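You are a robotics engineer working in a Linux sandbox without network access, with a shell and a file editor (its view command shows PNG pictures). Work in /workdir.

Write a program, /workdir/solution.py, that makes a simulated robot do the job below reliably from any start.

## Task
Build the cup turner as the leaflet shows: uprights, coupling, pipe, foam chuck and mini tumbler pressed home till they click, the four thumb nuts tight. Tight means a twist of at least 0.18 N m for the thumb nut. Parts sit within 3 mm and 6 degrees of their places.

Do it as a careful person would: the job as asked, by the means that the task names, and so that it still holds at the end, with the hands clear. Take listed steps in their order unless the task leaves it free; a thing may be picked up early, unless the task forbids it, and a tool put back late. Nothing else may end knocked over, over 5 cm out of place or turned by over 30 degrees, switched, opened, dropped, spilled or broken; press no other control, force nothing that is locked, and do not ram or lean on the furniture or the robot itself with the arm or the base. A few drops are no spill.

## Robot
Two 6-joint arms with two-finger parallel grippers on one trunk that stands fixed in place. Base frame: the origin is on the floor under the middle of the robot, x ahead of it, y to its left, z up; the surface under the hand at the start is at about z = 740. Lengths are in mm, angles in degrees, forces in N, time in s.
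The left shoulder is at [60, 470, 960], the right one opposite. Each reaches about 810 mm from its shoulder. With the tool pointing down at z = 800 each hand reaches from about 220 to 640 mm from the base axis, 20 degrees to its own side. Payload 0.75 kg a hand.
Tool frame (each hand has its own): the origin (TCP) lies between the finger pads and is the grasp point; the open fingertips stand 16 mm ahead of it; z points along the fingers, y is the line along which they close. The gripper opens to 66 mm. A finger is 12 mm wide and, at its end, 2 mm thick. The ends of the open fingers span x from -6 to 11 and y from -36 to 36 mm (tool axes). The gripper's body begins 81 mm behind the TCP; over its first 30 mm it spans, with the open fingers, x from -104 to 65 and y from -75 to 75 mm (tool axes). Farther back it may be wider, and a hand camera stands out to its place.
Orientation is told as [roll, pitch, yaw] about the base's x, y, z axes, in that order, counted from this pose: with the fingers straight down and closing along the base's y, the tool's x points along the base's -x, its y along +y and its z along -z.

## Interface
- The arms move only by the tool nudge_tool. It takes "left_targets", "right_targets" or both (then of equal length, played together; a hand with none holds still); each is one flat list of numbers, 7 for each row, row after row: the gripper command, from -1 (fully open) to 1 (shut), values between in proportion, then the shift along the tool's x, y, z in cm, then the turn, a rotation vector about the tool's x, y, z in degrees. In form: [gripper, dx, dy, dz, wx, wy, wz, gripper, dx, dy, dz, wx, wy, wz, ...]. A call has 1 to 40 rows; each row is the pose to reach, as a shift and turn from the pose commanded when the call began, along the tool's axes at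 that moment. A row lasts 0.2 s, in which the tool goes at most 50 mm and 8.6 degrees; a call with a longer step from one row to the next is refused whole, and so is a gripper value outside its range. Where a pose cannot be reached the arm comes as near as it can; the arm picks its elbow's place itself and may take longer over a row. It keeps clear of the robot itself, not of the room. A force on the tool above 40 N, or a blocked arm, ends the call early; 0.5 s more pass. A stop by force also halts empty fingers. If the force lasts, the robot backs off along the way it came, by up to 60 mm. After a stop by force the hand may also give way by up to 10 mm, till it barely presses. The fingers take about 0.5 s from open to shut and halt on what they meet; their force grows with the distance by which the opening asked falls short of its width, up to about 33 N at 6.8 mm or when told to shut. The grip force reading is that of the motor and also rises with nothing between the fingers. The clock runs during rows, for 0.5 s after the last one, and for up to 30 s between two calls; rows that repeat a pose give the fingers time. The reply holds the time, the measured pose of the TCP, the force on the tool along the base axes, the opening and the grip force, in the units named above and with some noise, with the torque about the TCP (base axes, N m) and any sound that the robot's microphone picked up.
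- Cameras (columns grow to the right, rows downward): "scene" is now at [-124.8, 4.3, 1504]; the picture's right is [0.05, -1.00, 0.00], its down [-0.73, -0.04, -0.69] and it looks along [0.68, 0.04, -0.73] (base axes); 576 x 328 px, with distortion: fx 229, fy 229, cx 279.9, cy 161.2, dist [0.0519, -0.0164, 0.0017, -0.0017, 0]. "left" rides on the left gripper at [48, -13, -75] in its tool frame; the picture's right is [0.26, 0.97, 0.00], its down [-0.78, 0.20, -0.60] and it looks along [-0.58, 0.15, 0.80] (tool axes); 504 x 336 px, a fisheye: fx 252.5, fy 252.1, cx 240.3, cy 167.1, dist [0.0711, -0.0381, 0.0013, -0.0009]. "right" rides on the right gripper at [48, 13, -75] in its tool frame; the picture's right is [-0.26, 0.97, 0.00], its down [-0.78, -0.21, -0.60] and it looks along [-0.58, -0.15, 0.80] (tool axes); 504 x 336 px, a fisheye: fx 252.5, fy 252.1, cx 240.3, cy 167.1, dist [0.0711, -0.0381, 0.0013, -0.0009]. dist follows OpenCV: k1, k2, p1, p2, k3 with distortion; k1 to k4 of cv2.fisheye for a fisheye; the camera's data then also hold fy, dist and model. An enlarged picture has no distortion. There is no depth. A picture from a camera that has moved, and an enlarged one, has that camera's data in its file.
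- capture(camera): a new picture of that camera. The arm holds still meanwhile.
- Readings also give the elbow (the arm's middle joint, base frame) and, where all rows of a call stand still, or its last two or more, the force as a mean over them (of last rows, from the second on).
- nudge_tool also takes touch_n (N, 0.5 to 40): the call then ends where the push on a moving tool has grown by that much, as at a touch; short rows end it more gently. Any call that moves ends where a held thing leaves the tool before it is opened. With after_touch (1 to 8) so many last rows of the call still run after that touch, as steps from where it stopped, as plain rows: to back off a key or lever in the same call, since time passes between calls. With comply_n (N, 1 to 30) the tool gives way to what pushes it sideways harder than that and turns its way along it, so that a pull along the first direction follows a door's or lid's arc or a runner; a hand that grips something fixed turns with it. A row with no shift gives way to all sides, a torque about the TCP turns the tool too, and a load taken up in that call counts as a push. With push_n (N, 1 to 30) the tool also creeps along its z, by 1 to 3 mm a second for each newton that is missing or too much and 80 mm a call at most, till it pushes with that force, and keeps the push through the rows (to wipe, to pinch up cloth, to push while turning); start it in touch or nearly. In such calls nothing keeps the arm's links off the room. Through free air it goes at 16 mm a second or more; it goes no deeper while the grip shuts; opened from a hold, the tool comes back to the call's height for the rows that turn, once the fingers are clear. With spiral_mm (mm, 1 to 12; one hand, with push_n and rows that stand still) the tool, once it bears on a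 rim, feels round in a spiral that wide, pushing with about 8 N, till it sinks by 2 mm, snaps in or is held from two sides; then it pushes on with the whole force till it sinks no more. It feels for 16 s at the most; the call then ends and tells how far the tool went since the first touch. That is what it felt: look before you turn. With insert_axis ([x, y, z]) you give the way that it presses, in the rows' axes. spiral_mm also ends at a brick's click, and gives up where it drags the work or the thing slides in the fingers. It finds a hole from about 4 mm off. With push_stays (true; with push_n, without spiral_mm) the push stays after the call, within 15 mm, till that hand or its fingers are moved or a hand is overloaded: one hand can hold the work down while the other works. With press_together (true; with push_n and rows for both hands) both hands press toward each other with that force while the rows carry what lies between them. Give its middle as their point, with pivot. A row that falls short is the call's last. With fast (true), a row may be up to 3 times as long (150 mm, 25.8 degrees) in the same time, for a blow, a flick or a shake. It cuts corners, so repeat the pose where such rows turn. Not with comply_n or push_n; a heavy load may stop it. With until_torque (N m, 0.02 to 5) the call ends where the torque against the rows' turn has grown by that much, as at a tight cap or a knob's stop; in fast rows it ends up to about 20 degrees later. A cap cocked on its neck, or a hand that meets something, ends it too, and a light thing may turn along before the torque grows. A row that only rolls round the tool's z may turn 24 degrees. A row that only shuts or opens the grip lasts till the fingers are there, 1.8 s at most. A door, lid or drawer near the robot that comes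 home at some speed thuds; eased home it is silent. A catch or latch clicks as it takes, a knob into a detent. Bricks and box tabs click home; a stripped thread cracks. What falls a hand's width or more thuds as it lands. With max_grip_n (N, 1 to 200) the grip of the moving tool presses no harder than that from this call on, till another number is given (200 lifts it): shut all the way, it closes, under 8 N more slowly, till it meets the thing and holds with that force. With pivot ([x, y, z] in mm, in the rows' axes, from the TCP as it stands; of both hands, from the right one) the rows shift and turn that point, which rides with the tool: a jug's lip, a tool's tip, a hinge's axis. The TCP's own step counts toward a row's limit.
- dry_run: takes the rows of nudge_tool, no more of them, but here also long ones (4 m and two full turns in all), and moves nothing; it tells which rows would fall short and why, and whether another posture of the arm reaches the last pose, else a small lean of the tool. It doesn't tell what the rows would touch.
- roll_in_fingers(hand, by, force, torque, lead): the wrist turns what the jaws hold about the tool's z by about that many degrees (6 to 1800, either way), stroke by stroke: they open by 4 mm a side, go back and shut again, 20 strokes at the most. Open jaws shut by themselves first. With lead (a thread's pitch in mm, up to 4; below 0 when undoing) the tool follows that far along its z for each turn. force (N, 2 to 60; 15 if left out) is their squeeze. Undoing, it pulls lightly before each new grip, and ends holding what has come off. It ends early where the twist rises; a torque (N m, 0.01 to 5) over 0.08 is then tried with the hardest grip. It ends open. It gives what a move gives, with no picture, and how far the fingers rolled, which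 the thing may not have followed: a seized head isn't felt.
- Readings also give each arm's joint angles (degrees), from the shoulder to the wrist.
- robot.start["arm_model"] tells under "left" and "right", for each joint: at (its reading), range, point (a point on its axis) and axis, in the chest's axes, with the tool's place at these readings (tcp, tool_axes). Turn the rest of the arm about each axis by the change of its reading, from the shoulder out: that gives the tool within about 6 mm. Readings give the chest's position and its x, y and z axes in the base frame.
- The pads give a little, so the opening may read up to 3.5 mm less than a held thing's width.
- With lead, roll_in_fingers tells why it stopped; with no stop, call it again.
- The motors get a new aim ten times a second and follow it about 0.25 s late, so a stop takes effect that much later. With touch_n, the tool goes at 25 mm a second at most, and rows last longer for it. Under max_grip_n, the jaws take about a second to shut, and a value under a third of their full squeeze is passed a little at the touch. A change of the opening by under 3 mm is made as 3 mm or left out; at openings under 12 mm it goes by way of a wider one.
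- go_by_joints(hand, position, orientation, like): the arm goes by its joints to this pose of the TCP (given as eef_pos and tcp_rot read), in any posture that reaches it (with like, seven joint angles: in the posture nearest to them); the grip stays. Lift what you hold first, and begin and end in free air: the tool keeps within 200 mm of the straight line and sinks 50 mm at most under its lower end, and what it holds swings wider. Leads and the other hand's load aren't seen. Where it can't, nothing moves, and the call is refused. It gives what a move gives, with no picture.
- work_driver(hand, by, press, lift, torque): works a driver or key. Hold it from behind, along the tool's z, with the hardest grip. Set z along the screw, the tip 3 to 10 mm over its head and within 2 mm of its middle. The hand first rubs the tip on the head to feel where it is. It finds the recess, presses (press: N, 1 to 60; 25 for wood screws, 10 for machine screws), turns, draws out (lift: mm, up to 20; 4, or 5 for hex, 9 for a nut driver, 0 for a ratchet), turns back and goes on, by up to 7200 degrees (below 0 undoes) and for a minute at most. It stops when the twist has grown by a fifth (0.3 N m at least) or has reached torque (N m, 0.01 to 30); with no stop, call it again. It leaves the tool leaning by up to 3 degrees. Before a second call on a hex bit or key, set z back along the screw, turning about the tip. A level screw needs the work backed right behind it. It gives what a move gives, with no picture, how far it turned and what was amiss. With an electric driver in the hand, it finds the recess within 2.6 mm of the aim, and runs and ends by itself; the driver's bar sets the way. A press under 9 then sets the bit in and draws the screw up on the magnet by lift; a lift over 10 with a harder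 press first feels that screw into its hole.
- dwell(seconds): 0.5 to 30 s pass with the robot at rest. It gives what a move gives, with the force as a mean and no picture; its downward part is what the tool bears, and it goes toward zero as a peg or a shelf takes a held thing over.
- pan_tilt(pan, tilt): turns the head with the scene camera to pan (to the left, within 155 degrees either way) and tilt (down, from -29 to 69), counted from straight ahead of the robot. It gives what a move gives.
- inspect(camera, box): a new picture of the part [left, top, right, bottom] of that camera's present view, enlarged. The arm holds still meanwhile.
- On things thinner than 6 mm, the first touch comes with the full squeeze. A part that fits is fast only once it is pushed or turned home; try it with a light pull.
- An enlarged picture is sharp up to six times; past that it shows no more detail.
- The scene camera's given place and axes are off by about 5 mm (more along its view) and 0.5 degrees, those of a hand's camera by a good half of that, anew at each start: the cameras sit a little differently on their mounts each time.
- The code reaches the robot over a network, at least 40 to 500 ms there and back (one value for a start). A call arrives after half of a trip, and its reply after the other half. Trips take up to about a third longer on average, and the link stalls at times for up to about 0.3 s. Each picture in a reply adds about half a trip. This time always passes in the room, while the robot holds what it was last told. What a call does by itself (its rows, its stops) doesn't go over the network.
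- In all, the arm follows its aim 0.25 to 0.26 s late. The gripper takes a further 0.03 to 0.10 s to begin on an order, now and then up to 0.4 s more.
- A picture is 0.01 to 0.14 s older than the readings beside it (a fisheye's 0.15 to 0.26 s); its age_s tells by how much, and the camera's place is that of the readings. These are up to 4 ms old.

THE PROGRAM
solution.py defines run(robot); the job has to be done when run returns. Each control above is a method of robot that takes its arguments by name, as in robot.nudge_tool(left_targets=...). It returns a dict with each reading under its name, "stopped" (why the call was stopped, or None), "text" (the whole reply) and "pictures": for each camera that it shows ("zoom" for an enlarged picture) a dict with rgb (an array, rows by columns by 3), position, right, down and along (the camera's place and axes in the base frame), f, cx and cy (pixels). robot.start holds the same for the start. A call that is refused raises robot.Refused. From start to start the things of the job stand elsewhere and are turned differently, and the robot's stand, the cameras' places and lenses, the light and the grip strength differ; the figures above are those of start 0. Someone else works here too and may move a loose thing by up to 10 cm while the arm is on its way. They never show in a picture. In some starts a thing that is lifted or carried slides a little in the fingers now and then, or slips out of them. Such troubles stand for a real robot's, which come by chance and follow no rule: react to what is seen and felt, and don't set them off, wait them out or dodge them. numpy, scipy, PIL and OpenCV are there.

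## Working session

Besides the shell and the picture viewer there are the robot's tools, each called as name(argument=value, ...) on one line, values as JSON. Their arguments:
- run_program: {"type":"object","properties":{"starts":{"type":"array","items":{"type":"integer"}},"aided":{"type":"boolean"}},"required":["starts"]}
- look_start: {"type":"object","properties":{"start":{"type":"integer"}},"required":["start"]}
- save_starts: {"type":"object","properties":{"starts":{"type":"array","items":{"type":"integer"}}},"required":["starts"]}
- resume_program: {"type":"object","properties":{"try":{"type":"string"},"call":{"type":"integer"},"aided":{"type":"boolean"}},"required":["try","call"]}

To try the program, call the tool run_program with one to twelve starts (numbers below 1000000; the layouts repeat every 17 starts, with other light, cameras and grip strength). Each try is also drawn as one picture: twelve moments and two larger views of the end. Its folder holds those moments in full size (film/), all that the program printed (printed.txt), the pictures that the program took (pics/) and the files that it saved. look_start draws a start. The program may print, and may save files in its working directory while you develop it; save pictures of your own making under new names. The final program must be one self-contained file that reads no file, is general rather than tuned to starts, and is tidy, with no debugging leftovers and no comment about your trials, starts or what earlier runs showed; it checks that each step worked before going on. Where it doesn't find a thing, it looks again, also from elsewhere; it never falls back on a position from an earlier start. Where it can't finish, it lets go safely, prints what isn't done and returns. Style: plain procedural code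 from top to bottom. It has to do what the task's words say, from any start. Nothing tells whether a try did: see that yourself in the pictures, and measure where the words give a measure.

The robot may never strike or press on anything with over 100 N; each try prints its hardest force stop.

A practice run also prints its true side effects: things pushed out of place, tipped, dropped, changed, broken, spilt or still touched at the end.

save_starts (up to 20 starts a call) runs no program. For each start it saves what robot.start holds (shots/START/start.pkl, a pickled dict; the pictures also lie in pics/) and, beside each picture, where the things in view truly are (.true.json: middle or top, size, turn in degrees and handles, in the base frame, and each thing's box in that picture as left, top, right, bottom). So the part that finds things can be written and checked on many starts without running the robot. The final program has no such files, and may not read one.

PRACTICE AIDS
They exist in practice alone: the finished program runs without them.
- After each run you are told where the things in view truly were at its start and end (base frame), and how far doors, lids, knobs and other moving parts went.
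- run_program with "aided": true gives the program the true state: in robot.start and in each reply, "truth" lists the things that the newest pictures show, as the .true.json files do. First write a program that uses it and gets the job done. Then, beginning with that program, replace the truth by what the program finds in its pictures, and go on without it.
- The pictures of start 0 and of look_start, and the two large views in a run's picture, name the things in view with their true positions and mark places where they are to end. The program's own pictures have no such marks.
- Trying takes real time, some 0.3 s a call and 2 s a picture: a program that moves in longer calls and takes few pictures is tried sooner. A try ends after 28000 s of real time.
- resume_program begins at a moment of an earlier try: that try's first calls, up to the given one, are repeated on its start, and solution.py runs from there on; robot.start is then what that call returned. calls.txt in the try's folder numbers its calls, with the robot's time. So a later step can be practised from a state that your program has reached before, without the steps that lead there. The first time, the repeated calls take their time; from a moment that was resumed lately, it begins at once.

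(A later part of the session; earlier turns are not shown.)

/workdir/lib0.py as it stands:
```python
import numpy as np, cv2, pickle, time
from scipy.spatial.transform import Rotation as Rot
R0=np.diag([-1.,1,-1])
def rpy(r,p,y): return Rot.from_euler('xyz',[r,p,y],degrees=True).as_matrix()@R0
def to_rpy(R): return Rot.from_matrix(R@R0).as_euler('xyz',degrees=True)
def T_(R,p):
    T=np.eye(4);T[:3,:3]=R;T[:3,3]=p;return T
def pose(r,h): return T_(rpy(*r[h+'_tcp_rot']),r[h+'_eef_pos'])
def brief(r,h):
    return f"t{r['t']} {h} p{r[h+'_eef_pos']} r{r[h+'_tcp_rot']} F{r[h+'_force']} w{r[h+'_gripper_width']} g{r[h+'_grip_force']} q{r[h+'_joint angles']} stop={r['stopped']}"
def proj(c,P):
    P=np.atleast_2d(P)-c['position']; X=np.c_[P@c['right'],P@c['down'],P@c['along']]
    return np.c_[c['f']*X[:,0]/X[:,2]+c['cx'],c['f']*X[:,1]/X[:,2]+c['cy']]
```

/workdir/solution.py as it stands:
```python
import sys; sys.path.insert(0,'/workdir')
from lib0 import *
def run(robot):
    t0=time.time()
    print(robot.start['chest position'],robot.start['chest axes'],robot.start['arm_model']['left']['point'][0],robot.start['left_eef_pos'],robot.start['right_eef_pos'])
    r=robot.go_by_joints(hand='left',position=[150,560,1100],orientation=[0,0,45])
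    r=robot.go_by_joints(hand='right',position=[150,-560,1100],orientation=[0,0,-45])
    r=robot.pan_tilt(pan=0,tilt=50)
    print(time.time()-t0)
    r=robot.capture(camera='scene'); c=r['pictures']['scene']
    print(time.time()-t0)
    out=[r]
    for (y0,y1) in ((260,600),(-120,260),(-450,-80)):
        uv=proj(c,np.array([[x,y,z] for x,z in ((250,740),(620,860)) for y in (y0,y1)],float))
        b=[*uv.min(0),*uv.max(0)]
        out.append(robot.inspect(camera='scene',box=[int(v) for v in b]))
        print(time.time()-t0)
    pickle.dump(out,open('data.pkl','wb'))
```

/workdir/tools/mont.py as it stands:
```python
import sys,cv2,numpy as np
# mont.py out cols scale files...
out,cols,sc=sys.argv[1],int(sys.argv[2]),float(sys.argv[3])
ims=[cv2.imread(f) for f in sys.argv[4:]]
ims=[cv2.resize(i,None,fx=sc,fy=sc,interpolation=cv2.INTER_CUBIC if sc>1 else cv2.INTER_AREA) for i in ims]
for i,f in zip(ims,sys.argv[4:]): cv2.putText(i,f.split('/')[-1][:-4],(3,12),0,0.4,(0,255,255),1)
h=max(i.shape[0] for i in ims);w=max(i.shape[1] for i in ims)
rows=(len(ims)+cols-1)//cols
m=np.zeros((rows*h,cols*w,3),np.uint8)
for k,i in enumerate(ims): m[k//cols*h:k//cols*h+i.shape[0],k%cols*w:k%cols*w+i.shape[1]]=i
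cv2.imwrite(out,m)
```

run_program(starts=[9,10,11,12,13,14,15,16], aided=true)

```text
start 9: the program ran to its end; ended at 9 s after 7 calls; force stops 0; side effects: none; picture: runs/005_start9/film.png
truly, at the start (base frame, mm): turner base middle [481.0, 89.0, 753.0], turned -15.0 degrees; motor clamp middle [428.0, 477.0, 764.0], turned -29.0 degrees; thick washer middle [323.0, 441.0, 760.0], turned 90.0 degrees; thick washer middle [323.0, 387.0, 760.0], turned 90.0 degrees; pipe clamp middle [415.0, 368.0, 760.0], turned -90.0 degrees; thick washer middle [323.0, 333.0, 760.0], turned 90.0 degrees; thick washer middle [323.0, 279.0, 760.0], turned 90.0 degrees; gear motor middle [535.0, 291.0, 777.0], turned 179.0 degrees; drip pan middle [424.0, -253.0, 758.0], turned -94.0 degrees; cord peg middle [416.0, -359.0, 786.0], turned 86.0 degrees; cord peg middle [414.0, -394.0, 786.0], turned 86.0 degrees; motor upright middle [535.0, 440.0, 823.0], turned -90.0 degrees; thumb nut middle [317.0, -182.0, 751.0], turned -63.0 degrees; thumb nut middle [313.0, -269.0, 753.0], turned 61.0 degrees; pipe upright middle [535.0, 368.0, 816.0], turned -90.0 degrees; thumb nut middle [303.0, -352.0, 754.0], turned -15.0 degrees
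truly, at the end (base frame, mm): turner base middle [481.0, 89.0, 753.0], turned -15.0 degrees; motor clamp middle [428.0, 477.0, 764.0], turned -29.0 degrees; thick washer middle [323.0, 441.0, 760.0], turned 90.0 degrees; thick washer middle [323.0, 387.0, 760.0], turned 90.0 degrees; pipe clamp middle [415.0, 368.0, 760.0], turned -90.0 degrees; thick washer middle [323.0, 333.0, 760.0], turned 90.0 degrees; thick washer middle [323.0, 279.0, 760.0], turned 90.0 degrees; gear motor middle [535.0, 291.0, 777.0], turned 179.0 degrees; drip pan middle [424.0, -253.0, 758.0], turned -94.0 degrees; cord peg middle [416.0, -359.0, 786.0], turned 86.0 degrees; cord peg middle [414.0, -394.0, 786.0], turned 86.0 degrees; motor upright middle [535.0, 440.0, 823.0], turned -90.0 degrees; thumb nut middle [317.0, -182.0, 751.0], turned -63.0 degrees; thumb nut middle [313.0, -269.0, 753.0], turned 61.0 degrees; pipe upright middle [535.0, 368.0, 816.0], turned -90.0 degrees; thumb nut middle [303.0, -352.0, 754.0], turned -15.0 degrees
[-0.1, -0.0, 960.0] [[1.0, 0.0, 0.0], [0.0, 1.0, 0.0], [0.0, 0.0, 1.0]] [60.0, 470.0, -48.0] [349.7, 54.5, 957.2] [381.7, -299.7, 998.2]
6.661776781082153
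7.986786842346191
9.231437683105469
10.290284633636475
11.504664659500122

start 10: the program ran to its end; ended at 8 s after 7 calls; force stops 0; side effects: none; picture: runs/005_start10/film.png
truly, at the start (base frame, mm): turner base middle [468.0, 58.0, 753.0], turned 163.0 degrees; motor clamp middle [431.0, 497.0, 767.0], turned -19.0 degrees; thick washer middle [323.0, 491.0, 760.0], turned 90.0 degrees; thick washer middle [323.0, 437.0, 760.0], turned 90.0 degrees; pipe clamp middle [415.0, 418.0, 760.0], turned -90.0 degrees; thick washer middle [323.0, 383.0, 760.0], turned 90.0 degrees; thick washer middle [323.0, 329.0, 760.0], turned 90.0 degrees; gear motor middle [535.0, 341.0, 777.0], turned 179.0 degrees; drip pan middle [399.0, -200.0, 758.0], turned -90.0 degrees; cord peg middle [400.0, -306.0, 786.0], turned 90.0 degrees; cord peg middle [400.0, -342.0, 786.0], turned 90.0 degrees; motor upright middle [594.0, 492.0, 823.0], turned 55.0 degrees; thumb nut middle [285.0, -179.0, 754.0], turned -41.0 degrees; thumb nut middle [361.0, -290.0, 757.0], turned 71.0 degrees; pipe upright middle [535.0, 418.0, 816.0], turned -90.0 degrees; thumb nut middle [291.0, -370.0, 749.0], turned -85.0 degrees
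truly, at the end (base frame, mm): turner base middle [468.0, 58.0, 753.0], turned 163.0 degrees; motor clamp middle [431.0, 497.0, 767.0], turned -19.0 degrees; thick washer middle [323.0, 491.0, 760.0], turned 90.0 degrees; thick washer middle [323.0, 437.0, 760.0], turned 90.0 degrees; pipe clamp middle [415.0, 418.0, 760.0], turned -90.0 degrees; thick washer middle [323.0, 383.0, 760.0], turned 90.0 degrees; thick washer middle [323.0, 329.0, 760.0], turned 90.0 degrees; gear motor middle [535.0, 341.0, 777.0], turned 179.0 degrees; drip pan middle [399.0, -200.0, 758.0], turned -90.0 degrees; cord peg middle [400.0, -306.0, 786.0], turned 90.0 degrees; cord peg middle [400.0, -342.0, 786.0], turned 90.0 degrees; motor upright middle [594.0, 492.0, 823.0], turned 55.0 degrees; thumb nut middle [285.0, -179.0, 754.0], turned -41.0 degrees; thumb nut middle [361.0, -290.0, 757.0], turned 71.0 degrees; pipe upright middle [535.0, 418.0, 816.0], turned -90.0 degrees; thumb nut middle [291.0, -370.0, 749.0], turned -85.0 degrees
[0.0, -0.1, 960.1] [[1.0, 0.0004, 0.0], [-0.0004, 1.0, 0.0], [0.0, 0.0, 1.0]] [60.0, 470.0, -48.1] [278.1, 81.5, 1059.2] [378.5, -292.3, 1058.7]
6.72519588470459
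7.877529859542847
8.909499168395996
10.279435396194458
11.636101484298706

start 11: the program ran to its end; ended at 7 s after 7 calls; force stops 0; side effects: none; picture: runs/005_start11/film.png
truly, at the start (base frame, mm): turner base middle [578.0, 138.0, 753.0], turned 147.0 degrees; motor clamp middle [540.0, 575.0, 764.0], turned -20.0 degrees; thick washer middle [423.0, 541.0, 760.0], turned 90.0 degrees; thick washer middle [423.0, 487.0, 760.0], turned 90.0 degrees; pipe clamp middle [515.0, 468.0, 760.0], turned -90.0 degrees; thick washer middle [423.0, 433.0, 760.0], turned 90.0 degrees; thick washer middle [423.0, 379.0, 760.0], turned 90.0 degrees; gear motor middle [635.0, 391.0, 777.0], turned 179.0 degrees; drip pan middle [522.0, -167.0, 758.0], turned -105.0 degrees; cord peg middle [494.0, -269.0, 786.0], turned 75.0 degrees; cord peg middle [485.0, -304.0, 786.0], turned 75.0 degrees; motor upright middle [635.0, 540.0, 823.0], turned -90.0 degrees; thumb nut middle [465.0, -85.0, 757.0], turned -114.0 degrees; thumb nut middle [448.0, -171.0, 762.0], turned 75.0 degrees; pipe upright middle [635.0, 468.0, 816.0], turned -90.0 degrees; thumb nut middle [410.0, -212.0, 757.0], turned -85.0 degrees
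truly, at the end (base frame, mm): turner base middle [578.0, 138.0, 753.0], turned 147.0 degrees; motor clamp middle [540.0, 575.0, 764.0], turned -20.0 degrees; thick washer middle [423.0, 541.0, 760.0], turned 90.0 degrees; thick washer middle [423.0, 487.0, 760.0], turned 90.0 degrees; pipe clamp middle [515.0, 468.0, 760.0], turned -90.0 degrees; thick washer middle [423.0, 433.0, 760.0], turned 90.0 degrees; gear motor middle [635.0, 391.0, 777.0], turned 179.0 degrees; drip pan middle [522.0, -167.0, 758.0], turned -105.0 degrees; cord peg middle [494.0, -269.0, 786.0], turned 75.0 degrees; cord peg middle [485.0, -304.0, 786.0], turned 75.0 degrees; motor upright middle [635.0, 540.0, 823.0], turned -90.0 degrees; thumb nut middle [465.0, -85.0, 757.0], turned -114.0 degrees; thumb nut middle [448.0, -171.0, 762.0], turned 75.0 degrees; pipe upright middle [635.0, 468.0, 816.0], turned -90.0 degrees; thumb nut middle [410.0, -212.0, 757.0], turned -85.0 degrees; thumb nut middle [422.0, -321.0, 749.0], turned -17.0 degrees
[-0.0, 0.1, 960.0] [[1.0, 0.0, 0.0], [0.0, 1.0, 0.0], [0.0, 0.0, 1.0]] [60.0, 470.0, -48.0] [326.6, 136.2, 988.4] [324.9, -141.2, 1048.9]
5.613891839981079
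6.493015766143799
7.258069038391113
8.009369611740112
8.813976287841797

start 12: the program ran to its end; ended at 8 s after 7 calls; force stops 0; side effects: none; picture: runs/005_start12/film.png
truly, at the start (base frame, mm): turner base middle [502.0, 38.0, 753.0], turned -119.0 degrees; motor clamp middle [446.0, 462.0, 764.0], turned 41.0 degrees; thick washer middle [365.0, 428.0, 760.0], turned 93.0 degrees; thick washer middle [368.0, 374.0, 760.0], turned 93.0 degrees; pipe clamp middle [461.0, 361.0, 760.0], turned -87.0 degrees; thick washer middle [371.0, 320.0, 760.0], turned 93.0 degrees; thick washer middle [375.0, 266.0, 760.0], turned 93.0 degrees; gear motor middle [586.0, 291.0, 777.0], turned -177.0 degrees; drip pan middle [456.0, -262.0, 758.0], turned -99.0 degrees; cord peg middle [439.0, -367.0, 786.0], turned 81.0 degrees; cord peg middle [433.0, -403.0, 786.0], turned 81.0 degrees; motor upright middle [577.0, 440.0, 823.0], turned -87.0 degrees; thumb nut middle [390.0, -176.0, 749.0], turned -105.0 degrees; thumb nut middle [345.0, -250.0, 754.0], turned -110.0 degrees; pipe upright middle [581.0, 368.0, 816.0], turned -87.0 degrees; thumb nut middle [327.0, -418.0, 749.0], turned 70.0 degrees
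truly, at the end (base frame, mm): turner base middle [502.0, 38.0, 753.0], turned -119.0 degrees; motor clamp middle [446.0, 462.0, 764.0], turned 41.0 degrees; thick washer middle [365.0, 428.0, 760.0], turned 93.0 degrees; thick washer middle [368.0, 374.0, 760.0], turned 93.0 degrees; pipe clamp middle [461.0, 361.0, 760.0], turned -87.0 degrees; thick washer middle [371.0, 320.0, 760.0], turned 93.0 degrees; thick washer middle [375.0, 266.0, 760.0], turned 93.0 degrees; gear motor middle [586.0, 291.0, 777.0], turned -177.0 degrees; drip pan middle [456.0, -262.0, 758.0], turned -99.0 degrees; cord peg middle [439.0, -367.0, 786.0], turned 81.0 degrees; cord peg middle [433.0, -403.0, 786.0], turned 81.0 degrees; motor upright middle [577.0, 440.0, 823.0], turned -87.0 degrees; thumb nut middle [390.0, -176.0, 749.0], turned -105.0 degrees; thumb nut middle [345.0, -250.0, 754.0], turned -110.0 degrees; pipe upright middle [581.0, 368.0, 816.0], turned -87.0 degrees; thumb nut middle [327.0, -418.0, 749.0], turned 70.0 degrees
[0.0, 0.2, 960.1] [[1.0, 0.0, 0.0], [0.0, 1.0, 0.0], [0.0, 0.0, 1.0]] [60.0, 470.0, -48.0] [349.4, 50.9, 957.3] [378.5, -240.5, 994.7]
6.653578519821167
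8.01137638092041
9.495206832885742
10.928680419921875
12.106021404266357

start 13: the program ran to its end; ended at 7 s after 7 calls; force stops 0; side effects: none; picture: runs/005_start13/film.png
truly, at the start (base frame, mm): turner base middle [591.0, 186.0, 753.0], turned 148.0 degrees; motor clamp middle [576.0, 550.0, 767.0], turned -40.0 degrees; pipe clamp middle [565.0, 468.0, 760.0], turned -90.0 degrees; thick washer middle [473.0, 433.0, 760.0], turned 90.0 degrees; thick washer middle [473.0, 379.0, 760.0], turned 90.0 degrees; gear motor middle [685.0, 391.0, 777.0], turned 179.0 degrees; drip pan middle [550.0, -158.0, 758.0], turned -90.0 degrees; cord peg middle [551.0, -264.0, 786.0], turned 90.0 degrees; cord peg middle [551.0, -300.0, 786.0], turned 90.0 degrees; motor upright middle [685.0, 540.0, 823.0], turned -90.0 degrees; thumb nut middle [473.0, -58.0, 748.0], turned 154.0 degrees; thumb nut middle [410.0, -157.0, 748.0], turned 0.0 degrees; pipe upright middle [685.0, 468.0, 816.0], turned -90.0 degrees; thumb nut middle [481.0, -236.0, 762.0], turned 90.0 degrees; thumb nut middle [460.0, -286.0, 757.0], turned 151.0 degrees; brass coupling middle [565.0, 392.0, 770.0], turned 179.0 degrees
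truly, at the end (base frame, mm): turner base middle [591.0, 186.0, 753.0], turned 148.0 degrees; motor clamp middle [576.0, 550.0, 767.0], turned -40.0 degrees; pipe clamp middle [565.0, 468.0, 760.0], turned -90.0 degrees; gear motor middle [685.0, 391.0, 777.0], turned 179.0 degrees; drip pan middle [550.0, -158.0, 758.0], turned -90.0 degrees; cord peg middle [551.0, -264.0, 786.0], turned 90.0 degrees; cord peg middle [551.0, -300.0, 786.0], turned 90.0 degrees; motor upright middle [685.0, 540.0, 823.0], turned -90.0 degrees; thumb nut middle [473.0, -58.0, 748.0], turned 154.0 degrees; thumb nut middle [410.0, -157.0, 748.0], turned 0.0 degrees; pipe upright middle [685.0, 468.0, 816.0], turned -90.0 degrees; thumb nut middle [481.0, -236.0, 762.0], turned 90.0 degrees; thumb nut middle [460.0, -286.0, 757.0], turned 151.0 degrees; brass coupling middle [565.0, 392.0, 770.0], turned 179.0 degrees; turner pipe middle [716.0, -205.0, 772.0], turned 0.0 degrees; foam chuck middle [638.0, -134.0, 775.0], turned -180.0 degrees
[-0.1, -0.0, 960.0] [[1.0, 0.0, 0.0], [0.0, 1.0, 0.0], [0.0, 0.0, 1.0]] [60.0, 470.0, -48.0] [263.2, 122.9, 1071.7] [333.7, -116.7, 987.9]
6.685795783996582
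7.784960508346558
8.786782503128052
9.559279918670654
10.166534423828125

start 14: the program ran to its end; ended at 8 s after 7 calls; force stops 1, the hardest at 40 N; side effects: none; picture: runs/005_start14/film.png
truly, at the start (base frame, mm): turner base middle [562.0, -108.0, 753.0], turned -90.0 degrees; motor clamp middle [457.0, 385.0, 764.0], turned -141.0 degrees; thick washer middle [373.0, 341.0, 760.0], turned 90.0 degrees; thick washer middle [373.0, 287.0, 760.0], turned 90.0 degrees; pipe clamp middle [318.0, 304.0, 750.0], turned -1.0 degrees; thick washer middle [373.0, 233.0, 760.0], turned 90.0 degrees; thick washer middle [373.0, 179.0, 760.0], turned 90.0 degrees; gear motor middle [585.0, 191.0, 777.0], turned 179.0 degrees; drip pan middle [462.0, -365.0, 758.0], turned -92.0 degrees; cord peg middle [458.0, -471.0, 786.0], turned 88.0 degrees; cord peg middle [457.0, -507.0, 786.0], turned 88.0 degrees; motor upright middle [644.0, 353.0, 823.0], turned 11.0 degrees; thumb nut middle [363.0, -287.0, 749.0], turned -59.0 degrees; thumb nut middle [392.0, -385.0, 762.0], turned 88.0 degrees; pipe upright middle [585.0, 268.0, 816.0], turned -90.0 degrees; thumb nut middle [372.0, -443.0, 758.0], turned -134.0 degrees
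truly, at the end (base frame, mm): turner base middle [562.0, -108.0, 753.0], turned -90.0 degrees; motor clamp middle [457.0, 385.0, 764.0], turned -141.0 degrees; thick washer middle [373.0, 341.0, 760.0], turned 90.0 degrees; thick washer middle [373.0, 287.0, 760.0], turned 90.0 degrees; pipe clamp middle [318.0, 304.0, 750.0], turned -1.0 degrees; thick washer middle [373.0, 233.0, 760.0], turned 90.0 degrees; thick washer middle [373.0, 179.0, 760.0], turned 90.0 degrees; gear motor middle [585.0, 191.0, 777.0], turned 179.0 degrees; drip pan middle [462.0, -365.0, 758.0], turned -92.0 degrees; cord peg middle [458.0, -471.0, 786.0], turned 88.0 degrees; cord peg middle [457.0, -507.0, 786.0], turned 88.0 degrees; motor upright middle [644.0, 353.0, 823.0], turned 11.0 degrees; thumb nut middle [363.0, -287.0, 749.0], turned -59.0 degrees; thumb nut middle [392.0, -385.0, 762.0], turned 88.0 degrees; pipe upright middle [585.0, 268.0, 816.0], turned -90.0 degrees; thumb nut middle [372.0, -443.0, 758.0], turned -134.0 degrees
[-0.0, 0.0, 959.9] [[1.0, 0.0, 0.0], [0.0, 1.0, 0.0], [0.0, 0.0, 1.0]] [60.0, 470.0, -48.0] [353.4, -6.9, 956.0] [316.1, -381.8, 1051.8]
6.603505373001099
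7.724275588989258
8.765435934066772
9.690370082855225
10.861598253250122

start 15: the program ran to its end; ended at 9 s after 7 calls; force stops 0; side effects: none; picture: runs/005_start15/film.png
truly, at the start (base frame, mm): turner base middle [449.0, 60.0, 753.0], turned 146.0 degrees; motor clamp middle [413.0, 488.0, 767.0], turned -89.0 degrees; thick washer middle [321.0, 487.0, 760.0], turned 91.0 degrees; thick washer middle [322.0, 433.0, 760.0], turned 91.0 degrees; pipe clamp middle [414.0, 416.0, 760.0], turned -89.0 degrees; thick washer middle [322.0, 379.0, 760.0], turned 91.0 degrees; thick washer middle [323.0, 325.0, 760.0], turned 91.0 degrees; gear motor middle [535.0, 341.0, 777.0], turned 180.0 degrees; drip pan middle [425.0, -206.0, 758.0], turned -89.0 degrees; cord peg middle [427.0, -312.0, 786.0], turned 91.0 degrees; cord peg middle [427.0, -348.0, 786.0], turned 91.0 degrees; motor upright middle [533.0, 490.0, 823.0], turned -89.0 degrees; thumb nut middle [355.0, -176.0, 762.0], turned 91.0 degrees; thumb nut middle [360.0, -132.0, 750.0], turned -104.0 degrees; pipe upright middle [534.0, 418.0, 816.0], turned -89.0 degrees; thumb nut middle [365.0, -328.0, 759.0], turned 162.0 degrees
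truly, at the end (base frame, mm): turner base middle [449.0, 60.0, 753.0], turned 146.0 degrees; motor clamp middle [413.0, 488.0, 767.0], turned -89.0 degrees; thick washer middle [321.0, 487.0, 760.0], turned 91.0 degrees; thick washer middle [322.0, 433.0, 760.0], turned 91.0 degrees; pipe clamp middle [414.0, 416.0, 760.0], turned -89.0 degrees; thick washer middle [322.0, 379.0, 760.0], turned 91.0 degrees; thick washer middle [323.0, 325.0, 760.0], turned 91.0 degrees; gear motor middle [535.0, 341.0, 777.0], turned 180.0 degrees; drip pan middle [425.0, -206.0, 758.0], turned -89.0 degrees; cord peg middle [427.0, -312.0, 786.0], turned 91.0 degrees; cord peg middle [427.0, -348.0, 786.0], turned 91.0 degrees; motor upright middle [533.0, 490.0, 823.0], turned -89.0 degrees; thumb nut middle [355.0, -176.0, 762.0], turned 91.0 degrees; thumb nut middle [360.0, -132.0, 750.0], turned -104.0 degrees; pipe upright middle [534.0, 418.0, 816.0], turned -89.0 degrees; thumb nut middle [365.0, -328.0, 759.0], turned 162.0 degrees
[0.1, 0.1, 959.9] [[1.0, 0.0, 0.0], [0.0, 1.0, 0.0], [0.0, 0.0, 1.0]] [60.0, 470.0, -48.0] [279.3, 77.8, 1062.1] [307.8, -175.0, 1080.1]
6.783308506011963
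7.950116395950317
9.090569734573364
10.079418420791626
11.002562999725342

start 16: the program ran to its end; ended at 8 s after 7 calls; force stops 0; side effects: none; picture: runs/005_start16/film.png
truly, at the start (base frame, mm): turner base middle [451.0, -10.0, 753.0], turned -110.0 degrees; motor clamp middle [440.0, 431.0, 764.0], turned 11.0 degrees; thick washer middle [360.0, 384.0, 760.0], turned 95.0 degrees; thick washer middle [365.0, 330.0, 760.0], turned 95.0 degrees; pipe clamp middle [458.0, 319.0, 760.0], turned -85.0 degrees; thick washer middle [369.0, 276.0, 760.0], turned 95.0 degrees; thick washer middle [374.0, 223.0, 760.0], turned 95.0 degrees; gear motor middle [584.0, 252.0, 777.0], turned -176.0 degrees; drip pan middle [447.0, -300.0, 758.0], turned -90.0 degrees; cord peg middle [447.0, -406.0, 786.0], turned 90.0 degrees; cord peg middle [447.0, -442.0, 786.0], turned 90.0 degrees; motor upright middle [572.0, 400.0, 823.0], turned -85.0 degrees; thumb nut middle [347.0, -225.0, 749.0], turned -71.0 degrees; thumb nut middle [387.0, -284.0, 757.0], turned 117.0 degrees; pipe upright middle [578.0, 329.0, 816.0], turned -85.0 degrees; thumb nut middle [377.0, -377.0, 762.0], turned 90.0 degrees
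truly, at the end (base frame, mm): turner base middle [451.0, -10.0, 753.0], turned -110.0 degrees; motor clamp middle [440.0, 431.0, 764.0], turned 11.0 degrees; thick washer middle [360.0, 384.0, 760.0], turned 95.0 degrees; thick washer middle [365.0, 330.0, 760.0], turned 95.0 degrees; pipe clamp middle [458.0, 319.0, 760.0], turned -85.0 degrees; thick washer middle [369.0, 276.0, 760.0], turned 95.0 degrees; thick washer middle [374.0, 223.0, 760.0], turned 95.0 degrees; gear motor middle [584.0, 252.0, 777.0], turned -176.0 degrees; drip pan middle [447.0, -300.0, 758.0], turned -90.0 degrees; cord peg middle [447.0, -406.0, 786.0], turned 90.0 degrees; cord peg middle [447.0, -442.0, 786.0], turned 90.0 degrees; motor upright middle [572.0, 400.0, 823.0], turned -85.0 degrees; thumb nut middle [347.0, -225.0, 749.0], turned -71.0 degrees; thumb nut middle [387.0, -284.0, 757.0], turned 117.0 degrees; pipe upright middle [578.0, 329.0, 816.0], turned -85.0 degrees; thumb nut middle [377.0, -377.0, 762.0], turned 90.0 degrees
[-0.0, 0.0, 959.9] [[1.0, 0.0, 0.0], [0.0, 1.0, 0.0], [0.0, 0.0, 1.0]] [60.0, 470.0, -48.1] [286.8, 41.9, 1048.1] [328.9, -259.3, 1088.0]
7.062321186065674
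8.200307130813599
9.282986164093018
10.30396032333374
11.36630654335022
```

```bash
cd /workdir; cat > tools/m1.py <<'E'
import pickle,cv2,numpy as np,glob
for k,name in ((1,'L'),(2,'B'),(3,'R')):
    ims=[]
    for s in range(17):
        f=glob.glob(f'runs/00[45]_start{s}/data.pkl')[0]
        im=pickle.load(open(f,'rb'))[k]['pictures']['zoom']['rgb'][:,:,::-1]
        im=cv2.resize(im,(400,int(400*im.shape[0]/im.shape[1])),interpolation=cv2.INTER_AREA)[:330]
        o=np.zeros((330,400,3),np.uint8);o[:im.shape[0]]=im
        cv2.putText(o,str(s),(5,20),0,0.7,(0,255,255),2)
        ims.append(o)
    ims+= [0*o]*3
    cv2.imwrite(f'/tmp/{name}.png',np.vstack([np.hstack(ims[i*5:i*5+5]) for i in range(4)]))
E
python3 tools/m1.py
```

```text
(no output)
```

View /tmp/L.png

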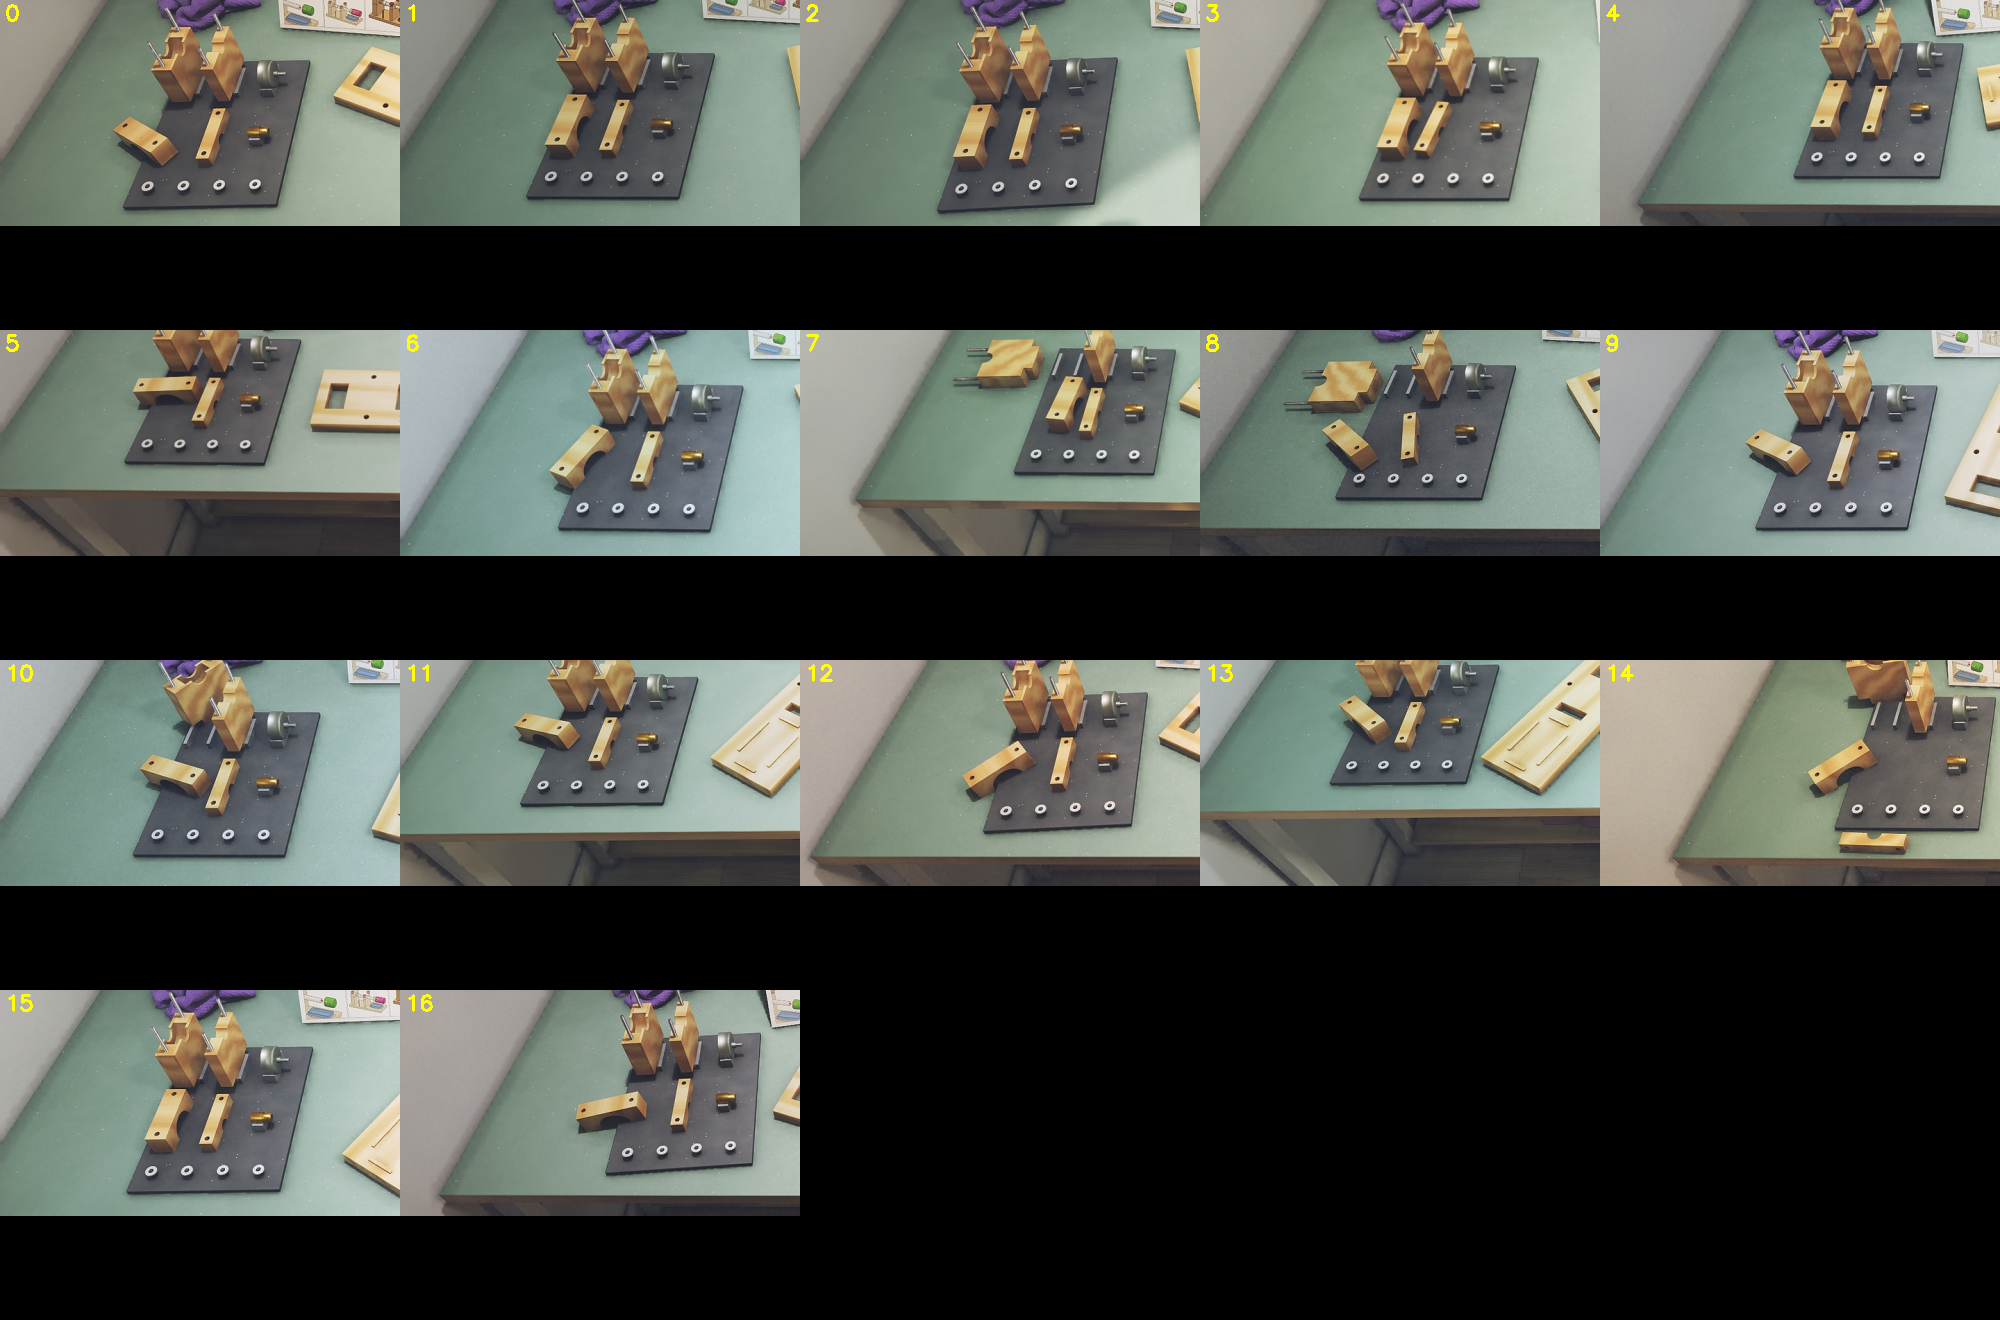

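View /tmp/R.png

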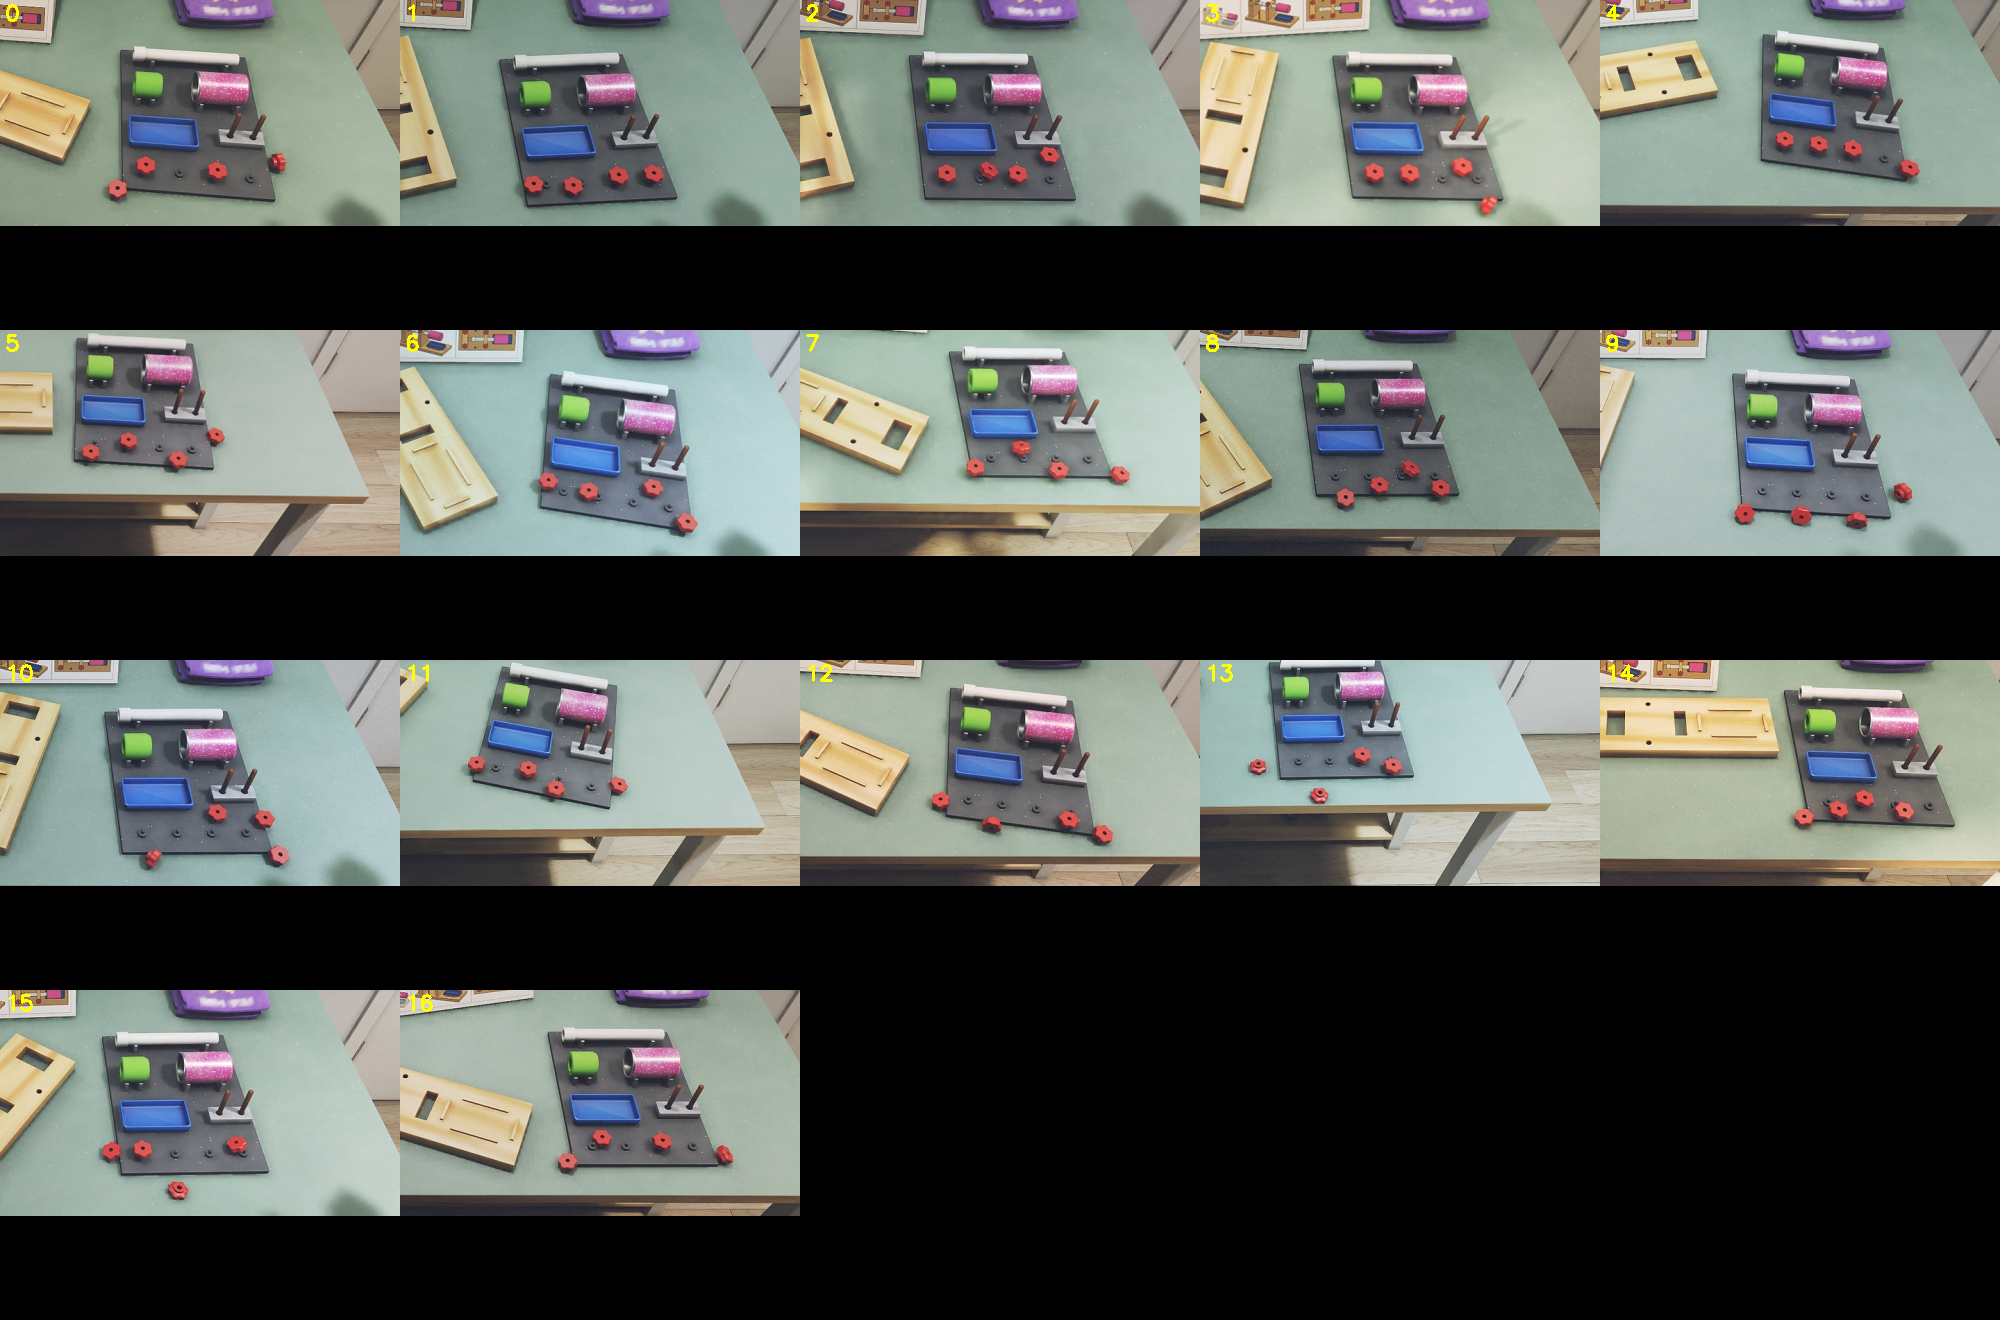

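```bash
cd /workdir; for s in 9 10 11 12 13 14 15 16; do echo $s $(stat -c '%y' runs/005_start$s/solution.py runs/005_start$s/data.pkl runs/005_start$s/film.png | cut -c12-21); done; cat runs/005_start14/calls.txt; python3 tools/mont.py /tmp/m.png 3 1 runs/005_start14/film/0[024]*.png
```

```text
9 06:22:57.4 06:23:10.1 00:00:00.0
10 06:22:24.1 06:22:36.8 00:00:00.0
11 06:22:55.4 06:23:05.2 00:00:00.0
12 06:22:25.0 06:22:38.2 00:00:00.0
13 06:22:57.8 06:23:09.1 00:00:00.0
14 06:22:23.6 06:22:35.6 00:00:00.0
15 06:22:56.3 06:23:08.5 00:00:00.0
16 06:22:22.6 06:22:35.0 00:00:00.0
1 3.0 s go_by_joints
2 5.2 s go_by_joints
3 6.5 s pan_tilt
4 6.8 s capture
5 7.1 s inspect
6 7.5 s inspect
7 7.8 s inspect
```

View /tmp/m.png

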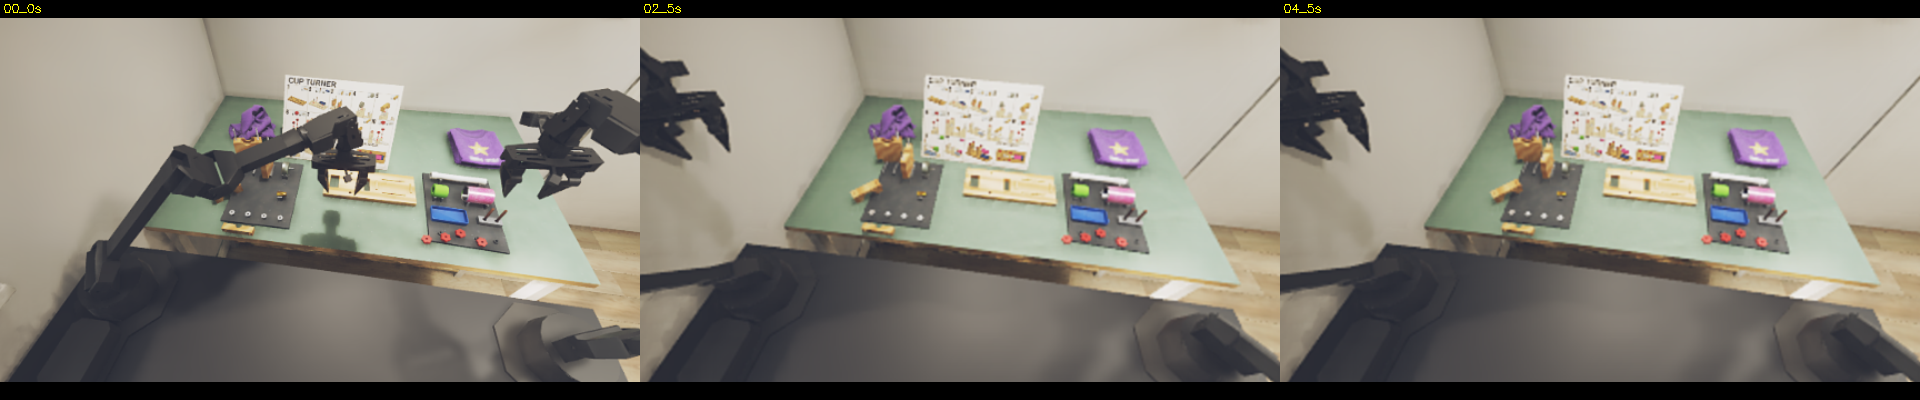

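```bash
cd /workdir; cat runs/003_start0/pics/01[1-5]*.json | tr '}' '\n' | cut -c1-330
cat > solution.py <<'E'
import sys; sys.path.insert(0,'/workdir')
from lib0 import *
def run(robot):
    out=[]
    def shot(h,p,o,boxes,name):
        t0=time.time()
        try: r=robot.go_by_joints(hand=h,position=p,orientation=o)
        except robot.Refused as e: print(name,'refused',e); return
        t1=time.time()
        r2=robot.dwell(seconds=1.0)
        t2=time.time()
        pics=[robot.inspect(camera=h,box=b)['pictures']['zoom'] if b else robot.capture(camera=h)['pictures'][h] for b in boxes]
        out.append(dict(name=name,h=h,r=r2,pics=pics))
        print(name,brief(r2,h),'%.1f %.1f %.1f'%(t1-t0,t2-t1,time.time()-t2))
    robot.go_by_joints(hand='right',position=[250,-400,1050],orientation=[0,0,0])
    W=[110,0,390,230];Z=[165,30,335,170]
    shot('left',[440,60,900],[0,0,0],[None,W],'base')
    shot('left',[380,50,820],[0,0,0],[None,W],'base2')
    shot('left',[480,60,830],[0,-20,-45],[None,W],'base3')
    shot('left',[400,330,900],[0,0,0],[None,W],'trayL')
    shot('left',[323,329,790],[0,0,0],[W,Z],'washer')
    shot('left',[415,342,800],[0,0,0],[W,Z],'coupling')
    shot('left',[415,342,810],[0,0,90],[W,Z],'coupling2')
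    shot('left',[415,342,810],[0,0,-90],[W,Z],'coupling3')
    shot('left',[535,325,850],[0,0,90],[W,Z],'motor')
    shot('left',[510,335,850],[0,0,0],[W,Z],'motor2')
    shot('left',[510,335,960],[0,0,0],[None],'up0')
    shot('left',[535,450,940],[0,0,0],[W],'up1')
    shot('left',[535,450,940],[0,0,90],[W],'up2')
    shot('left',[535,450,940],[0,0,-90],[W],'up3')
    shot('left',[415,450,940],[0,0,0],[W],'up4')
    shot('left',[405,460,840],[0,0,-90],[W],'clamp')
    shot('left',[395,430,830],[0,0,70],[W],'clamp2')
    robot.go_by_joints(hand='left',position=[250,400,1050],orientation=[0,0,0])
    shot('right',[420,-250,900],[0,0,0],[None,W],'trayR')
    shot('right',[322,-290,800],[0,0,0],[W,Z],'nut')
    shot('right',[387,-209,830],[0,0,0],[W],'pan')
    shot('right',[394,-333,850],[0,0,0],[W],'pegs')
    shot('right',[478,-180,830],[0,0,-70],[W,Z],'foam')
    shot('right',[478,-180,830],[0,0,90],[W,Z],'foam2')
    shot('right',[485,-280,850],[0,0,-80],[W,Z],'tumb')
    shot('right',[485,-300,850],[0,0,0],[W],'tumb2')
    shot('right',[530,-240,870],[0,-15,0],[None,W],'pipe')
    shot('right',[540,-165,830],[0,-30,-30],[W,Z],'pipe2')
    shot('right',[550,-330,830],[0,0,90],[W,Z],'pipe3')
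    for h in ('left','right'):
        if h=='right': robot.go_by_joints(hand='right',position=[400,-430,900],orientation=[0,0,0])
        for g in (-1,-0.3,0.4,1):
            r=robot.nudge_tool(**{h+'_targets':[g,0,0,0,0,0,0]})
            out.append(dict(name='fing',h=h,r=r,pics=[robot.inspect(camera=h,box=[120,40,380,230])['pictures']['zoom']]))
            print(brief(r,h))
    pickle.dump(out,open('data.pkl','wb'))
E
```

```text
{"position": [452.2, 80.7, 917.4], "right": [-0.2003, 0.9695, -0.1415], "down": [0.2304, 0.187, 0.9549], "along": [0.9523, 0.1586, -0.2608], "f": 252.5, "cx": 240.3, "cy": 167.1, "fy": 252.1, "dist": [0.0711, -0.0381, 0.0013, -0.0009], "model": "fisheye", "age_s": 0.198
{"position": [452.3, 80.5, 917.5], "right": [-0.2, 0.9695, -0.1421], "down": [0.23, 0.1875, 0.9549], "along": [0.9524, 0.1583, -0.2605], "f": 715.5, "cx": 474.3, "cy": 505.5, "age_s": 0.193
{"position": [452.4, 80.4, 917.6], "right": [-0.1997, 0.9694, -0.1426], "down": [0.2297, 0.1878, 0.9549], "along": [0.9526, 0.1579, -0.2601], "f": 677.8, "cx": -26.5, "cy": 499.6, "age_s": 0.209
{"position": [452.5, 80.2, 917.7], "right": [-0.1994, 0.9694, -0.1431], "down": [0.2293, 0.1882, 0.9549], "along": [0.9527, 0.1576, -0.2598], "f": 765.1, "cx": 473.8, "cy": 207.2, "age_s": 0.194
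{"position": [452.5, 80.2, 917.5], "right": [-0.1987, 0.9695, -0.1433], "down": [0.2292, 0.1881, 0.9551], "along": [0.9528, 0.1569, -0.2596], "f": 730.9, "cx": -28.2, "cy": 207.9, "age_s": 0.222
```

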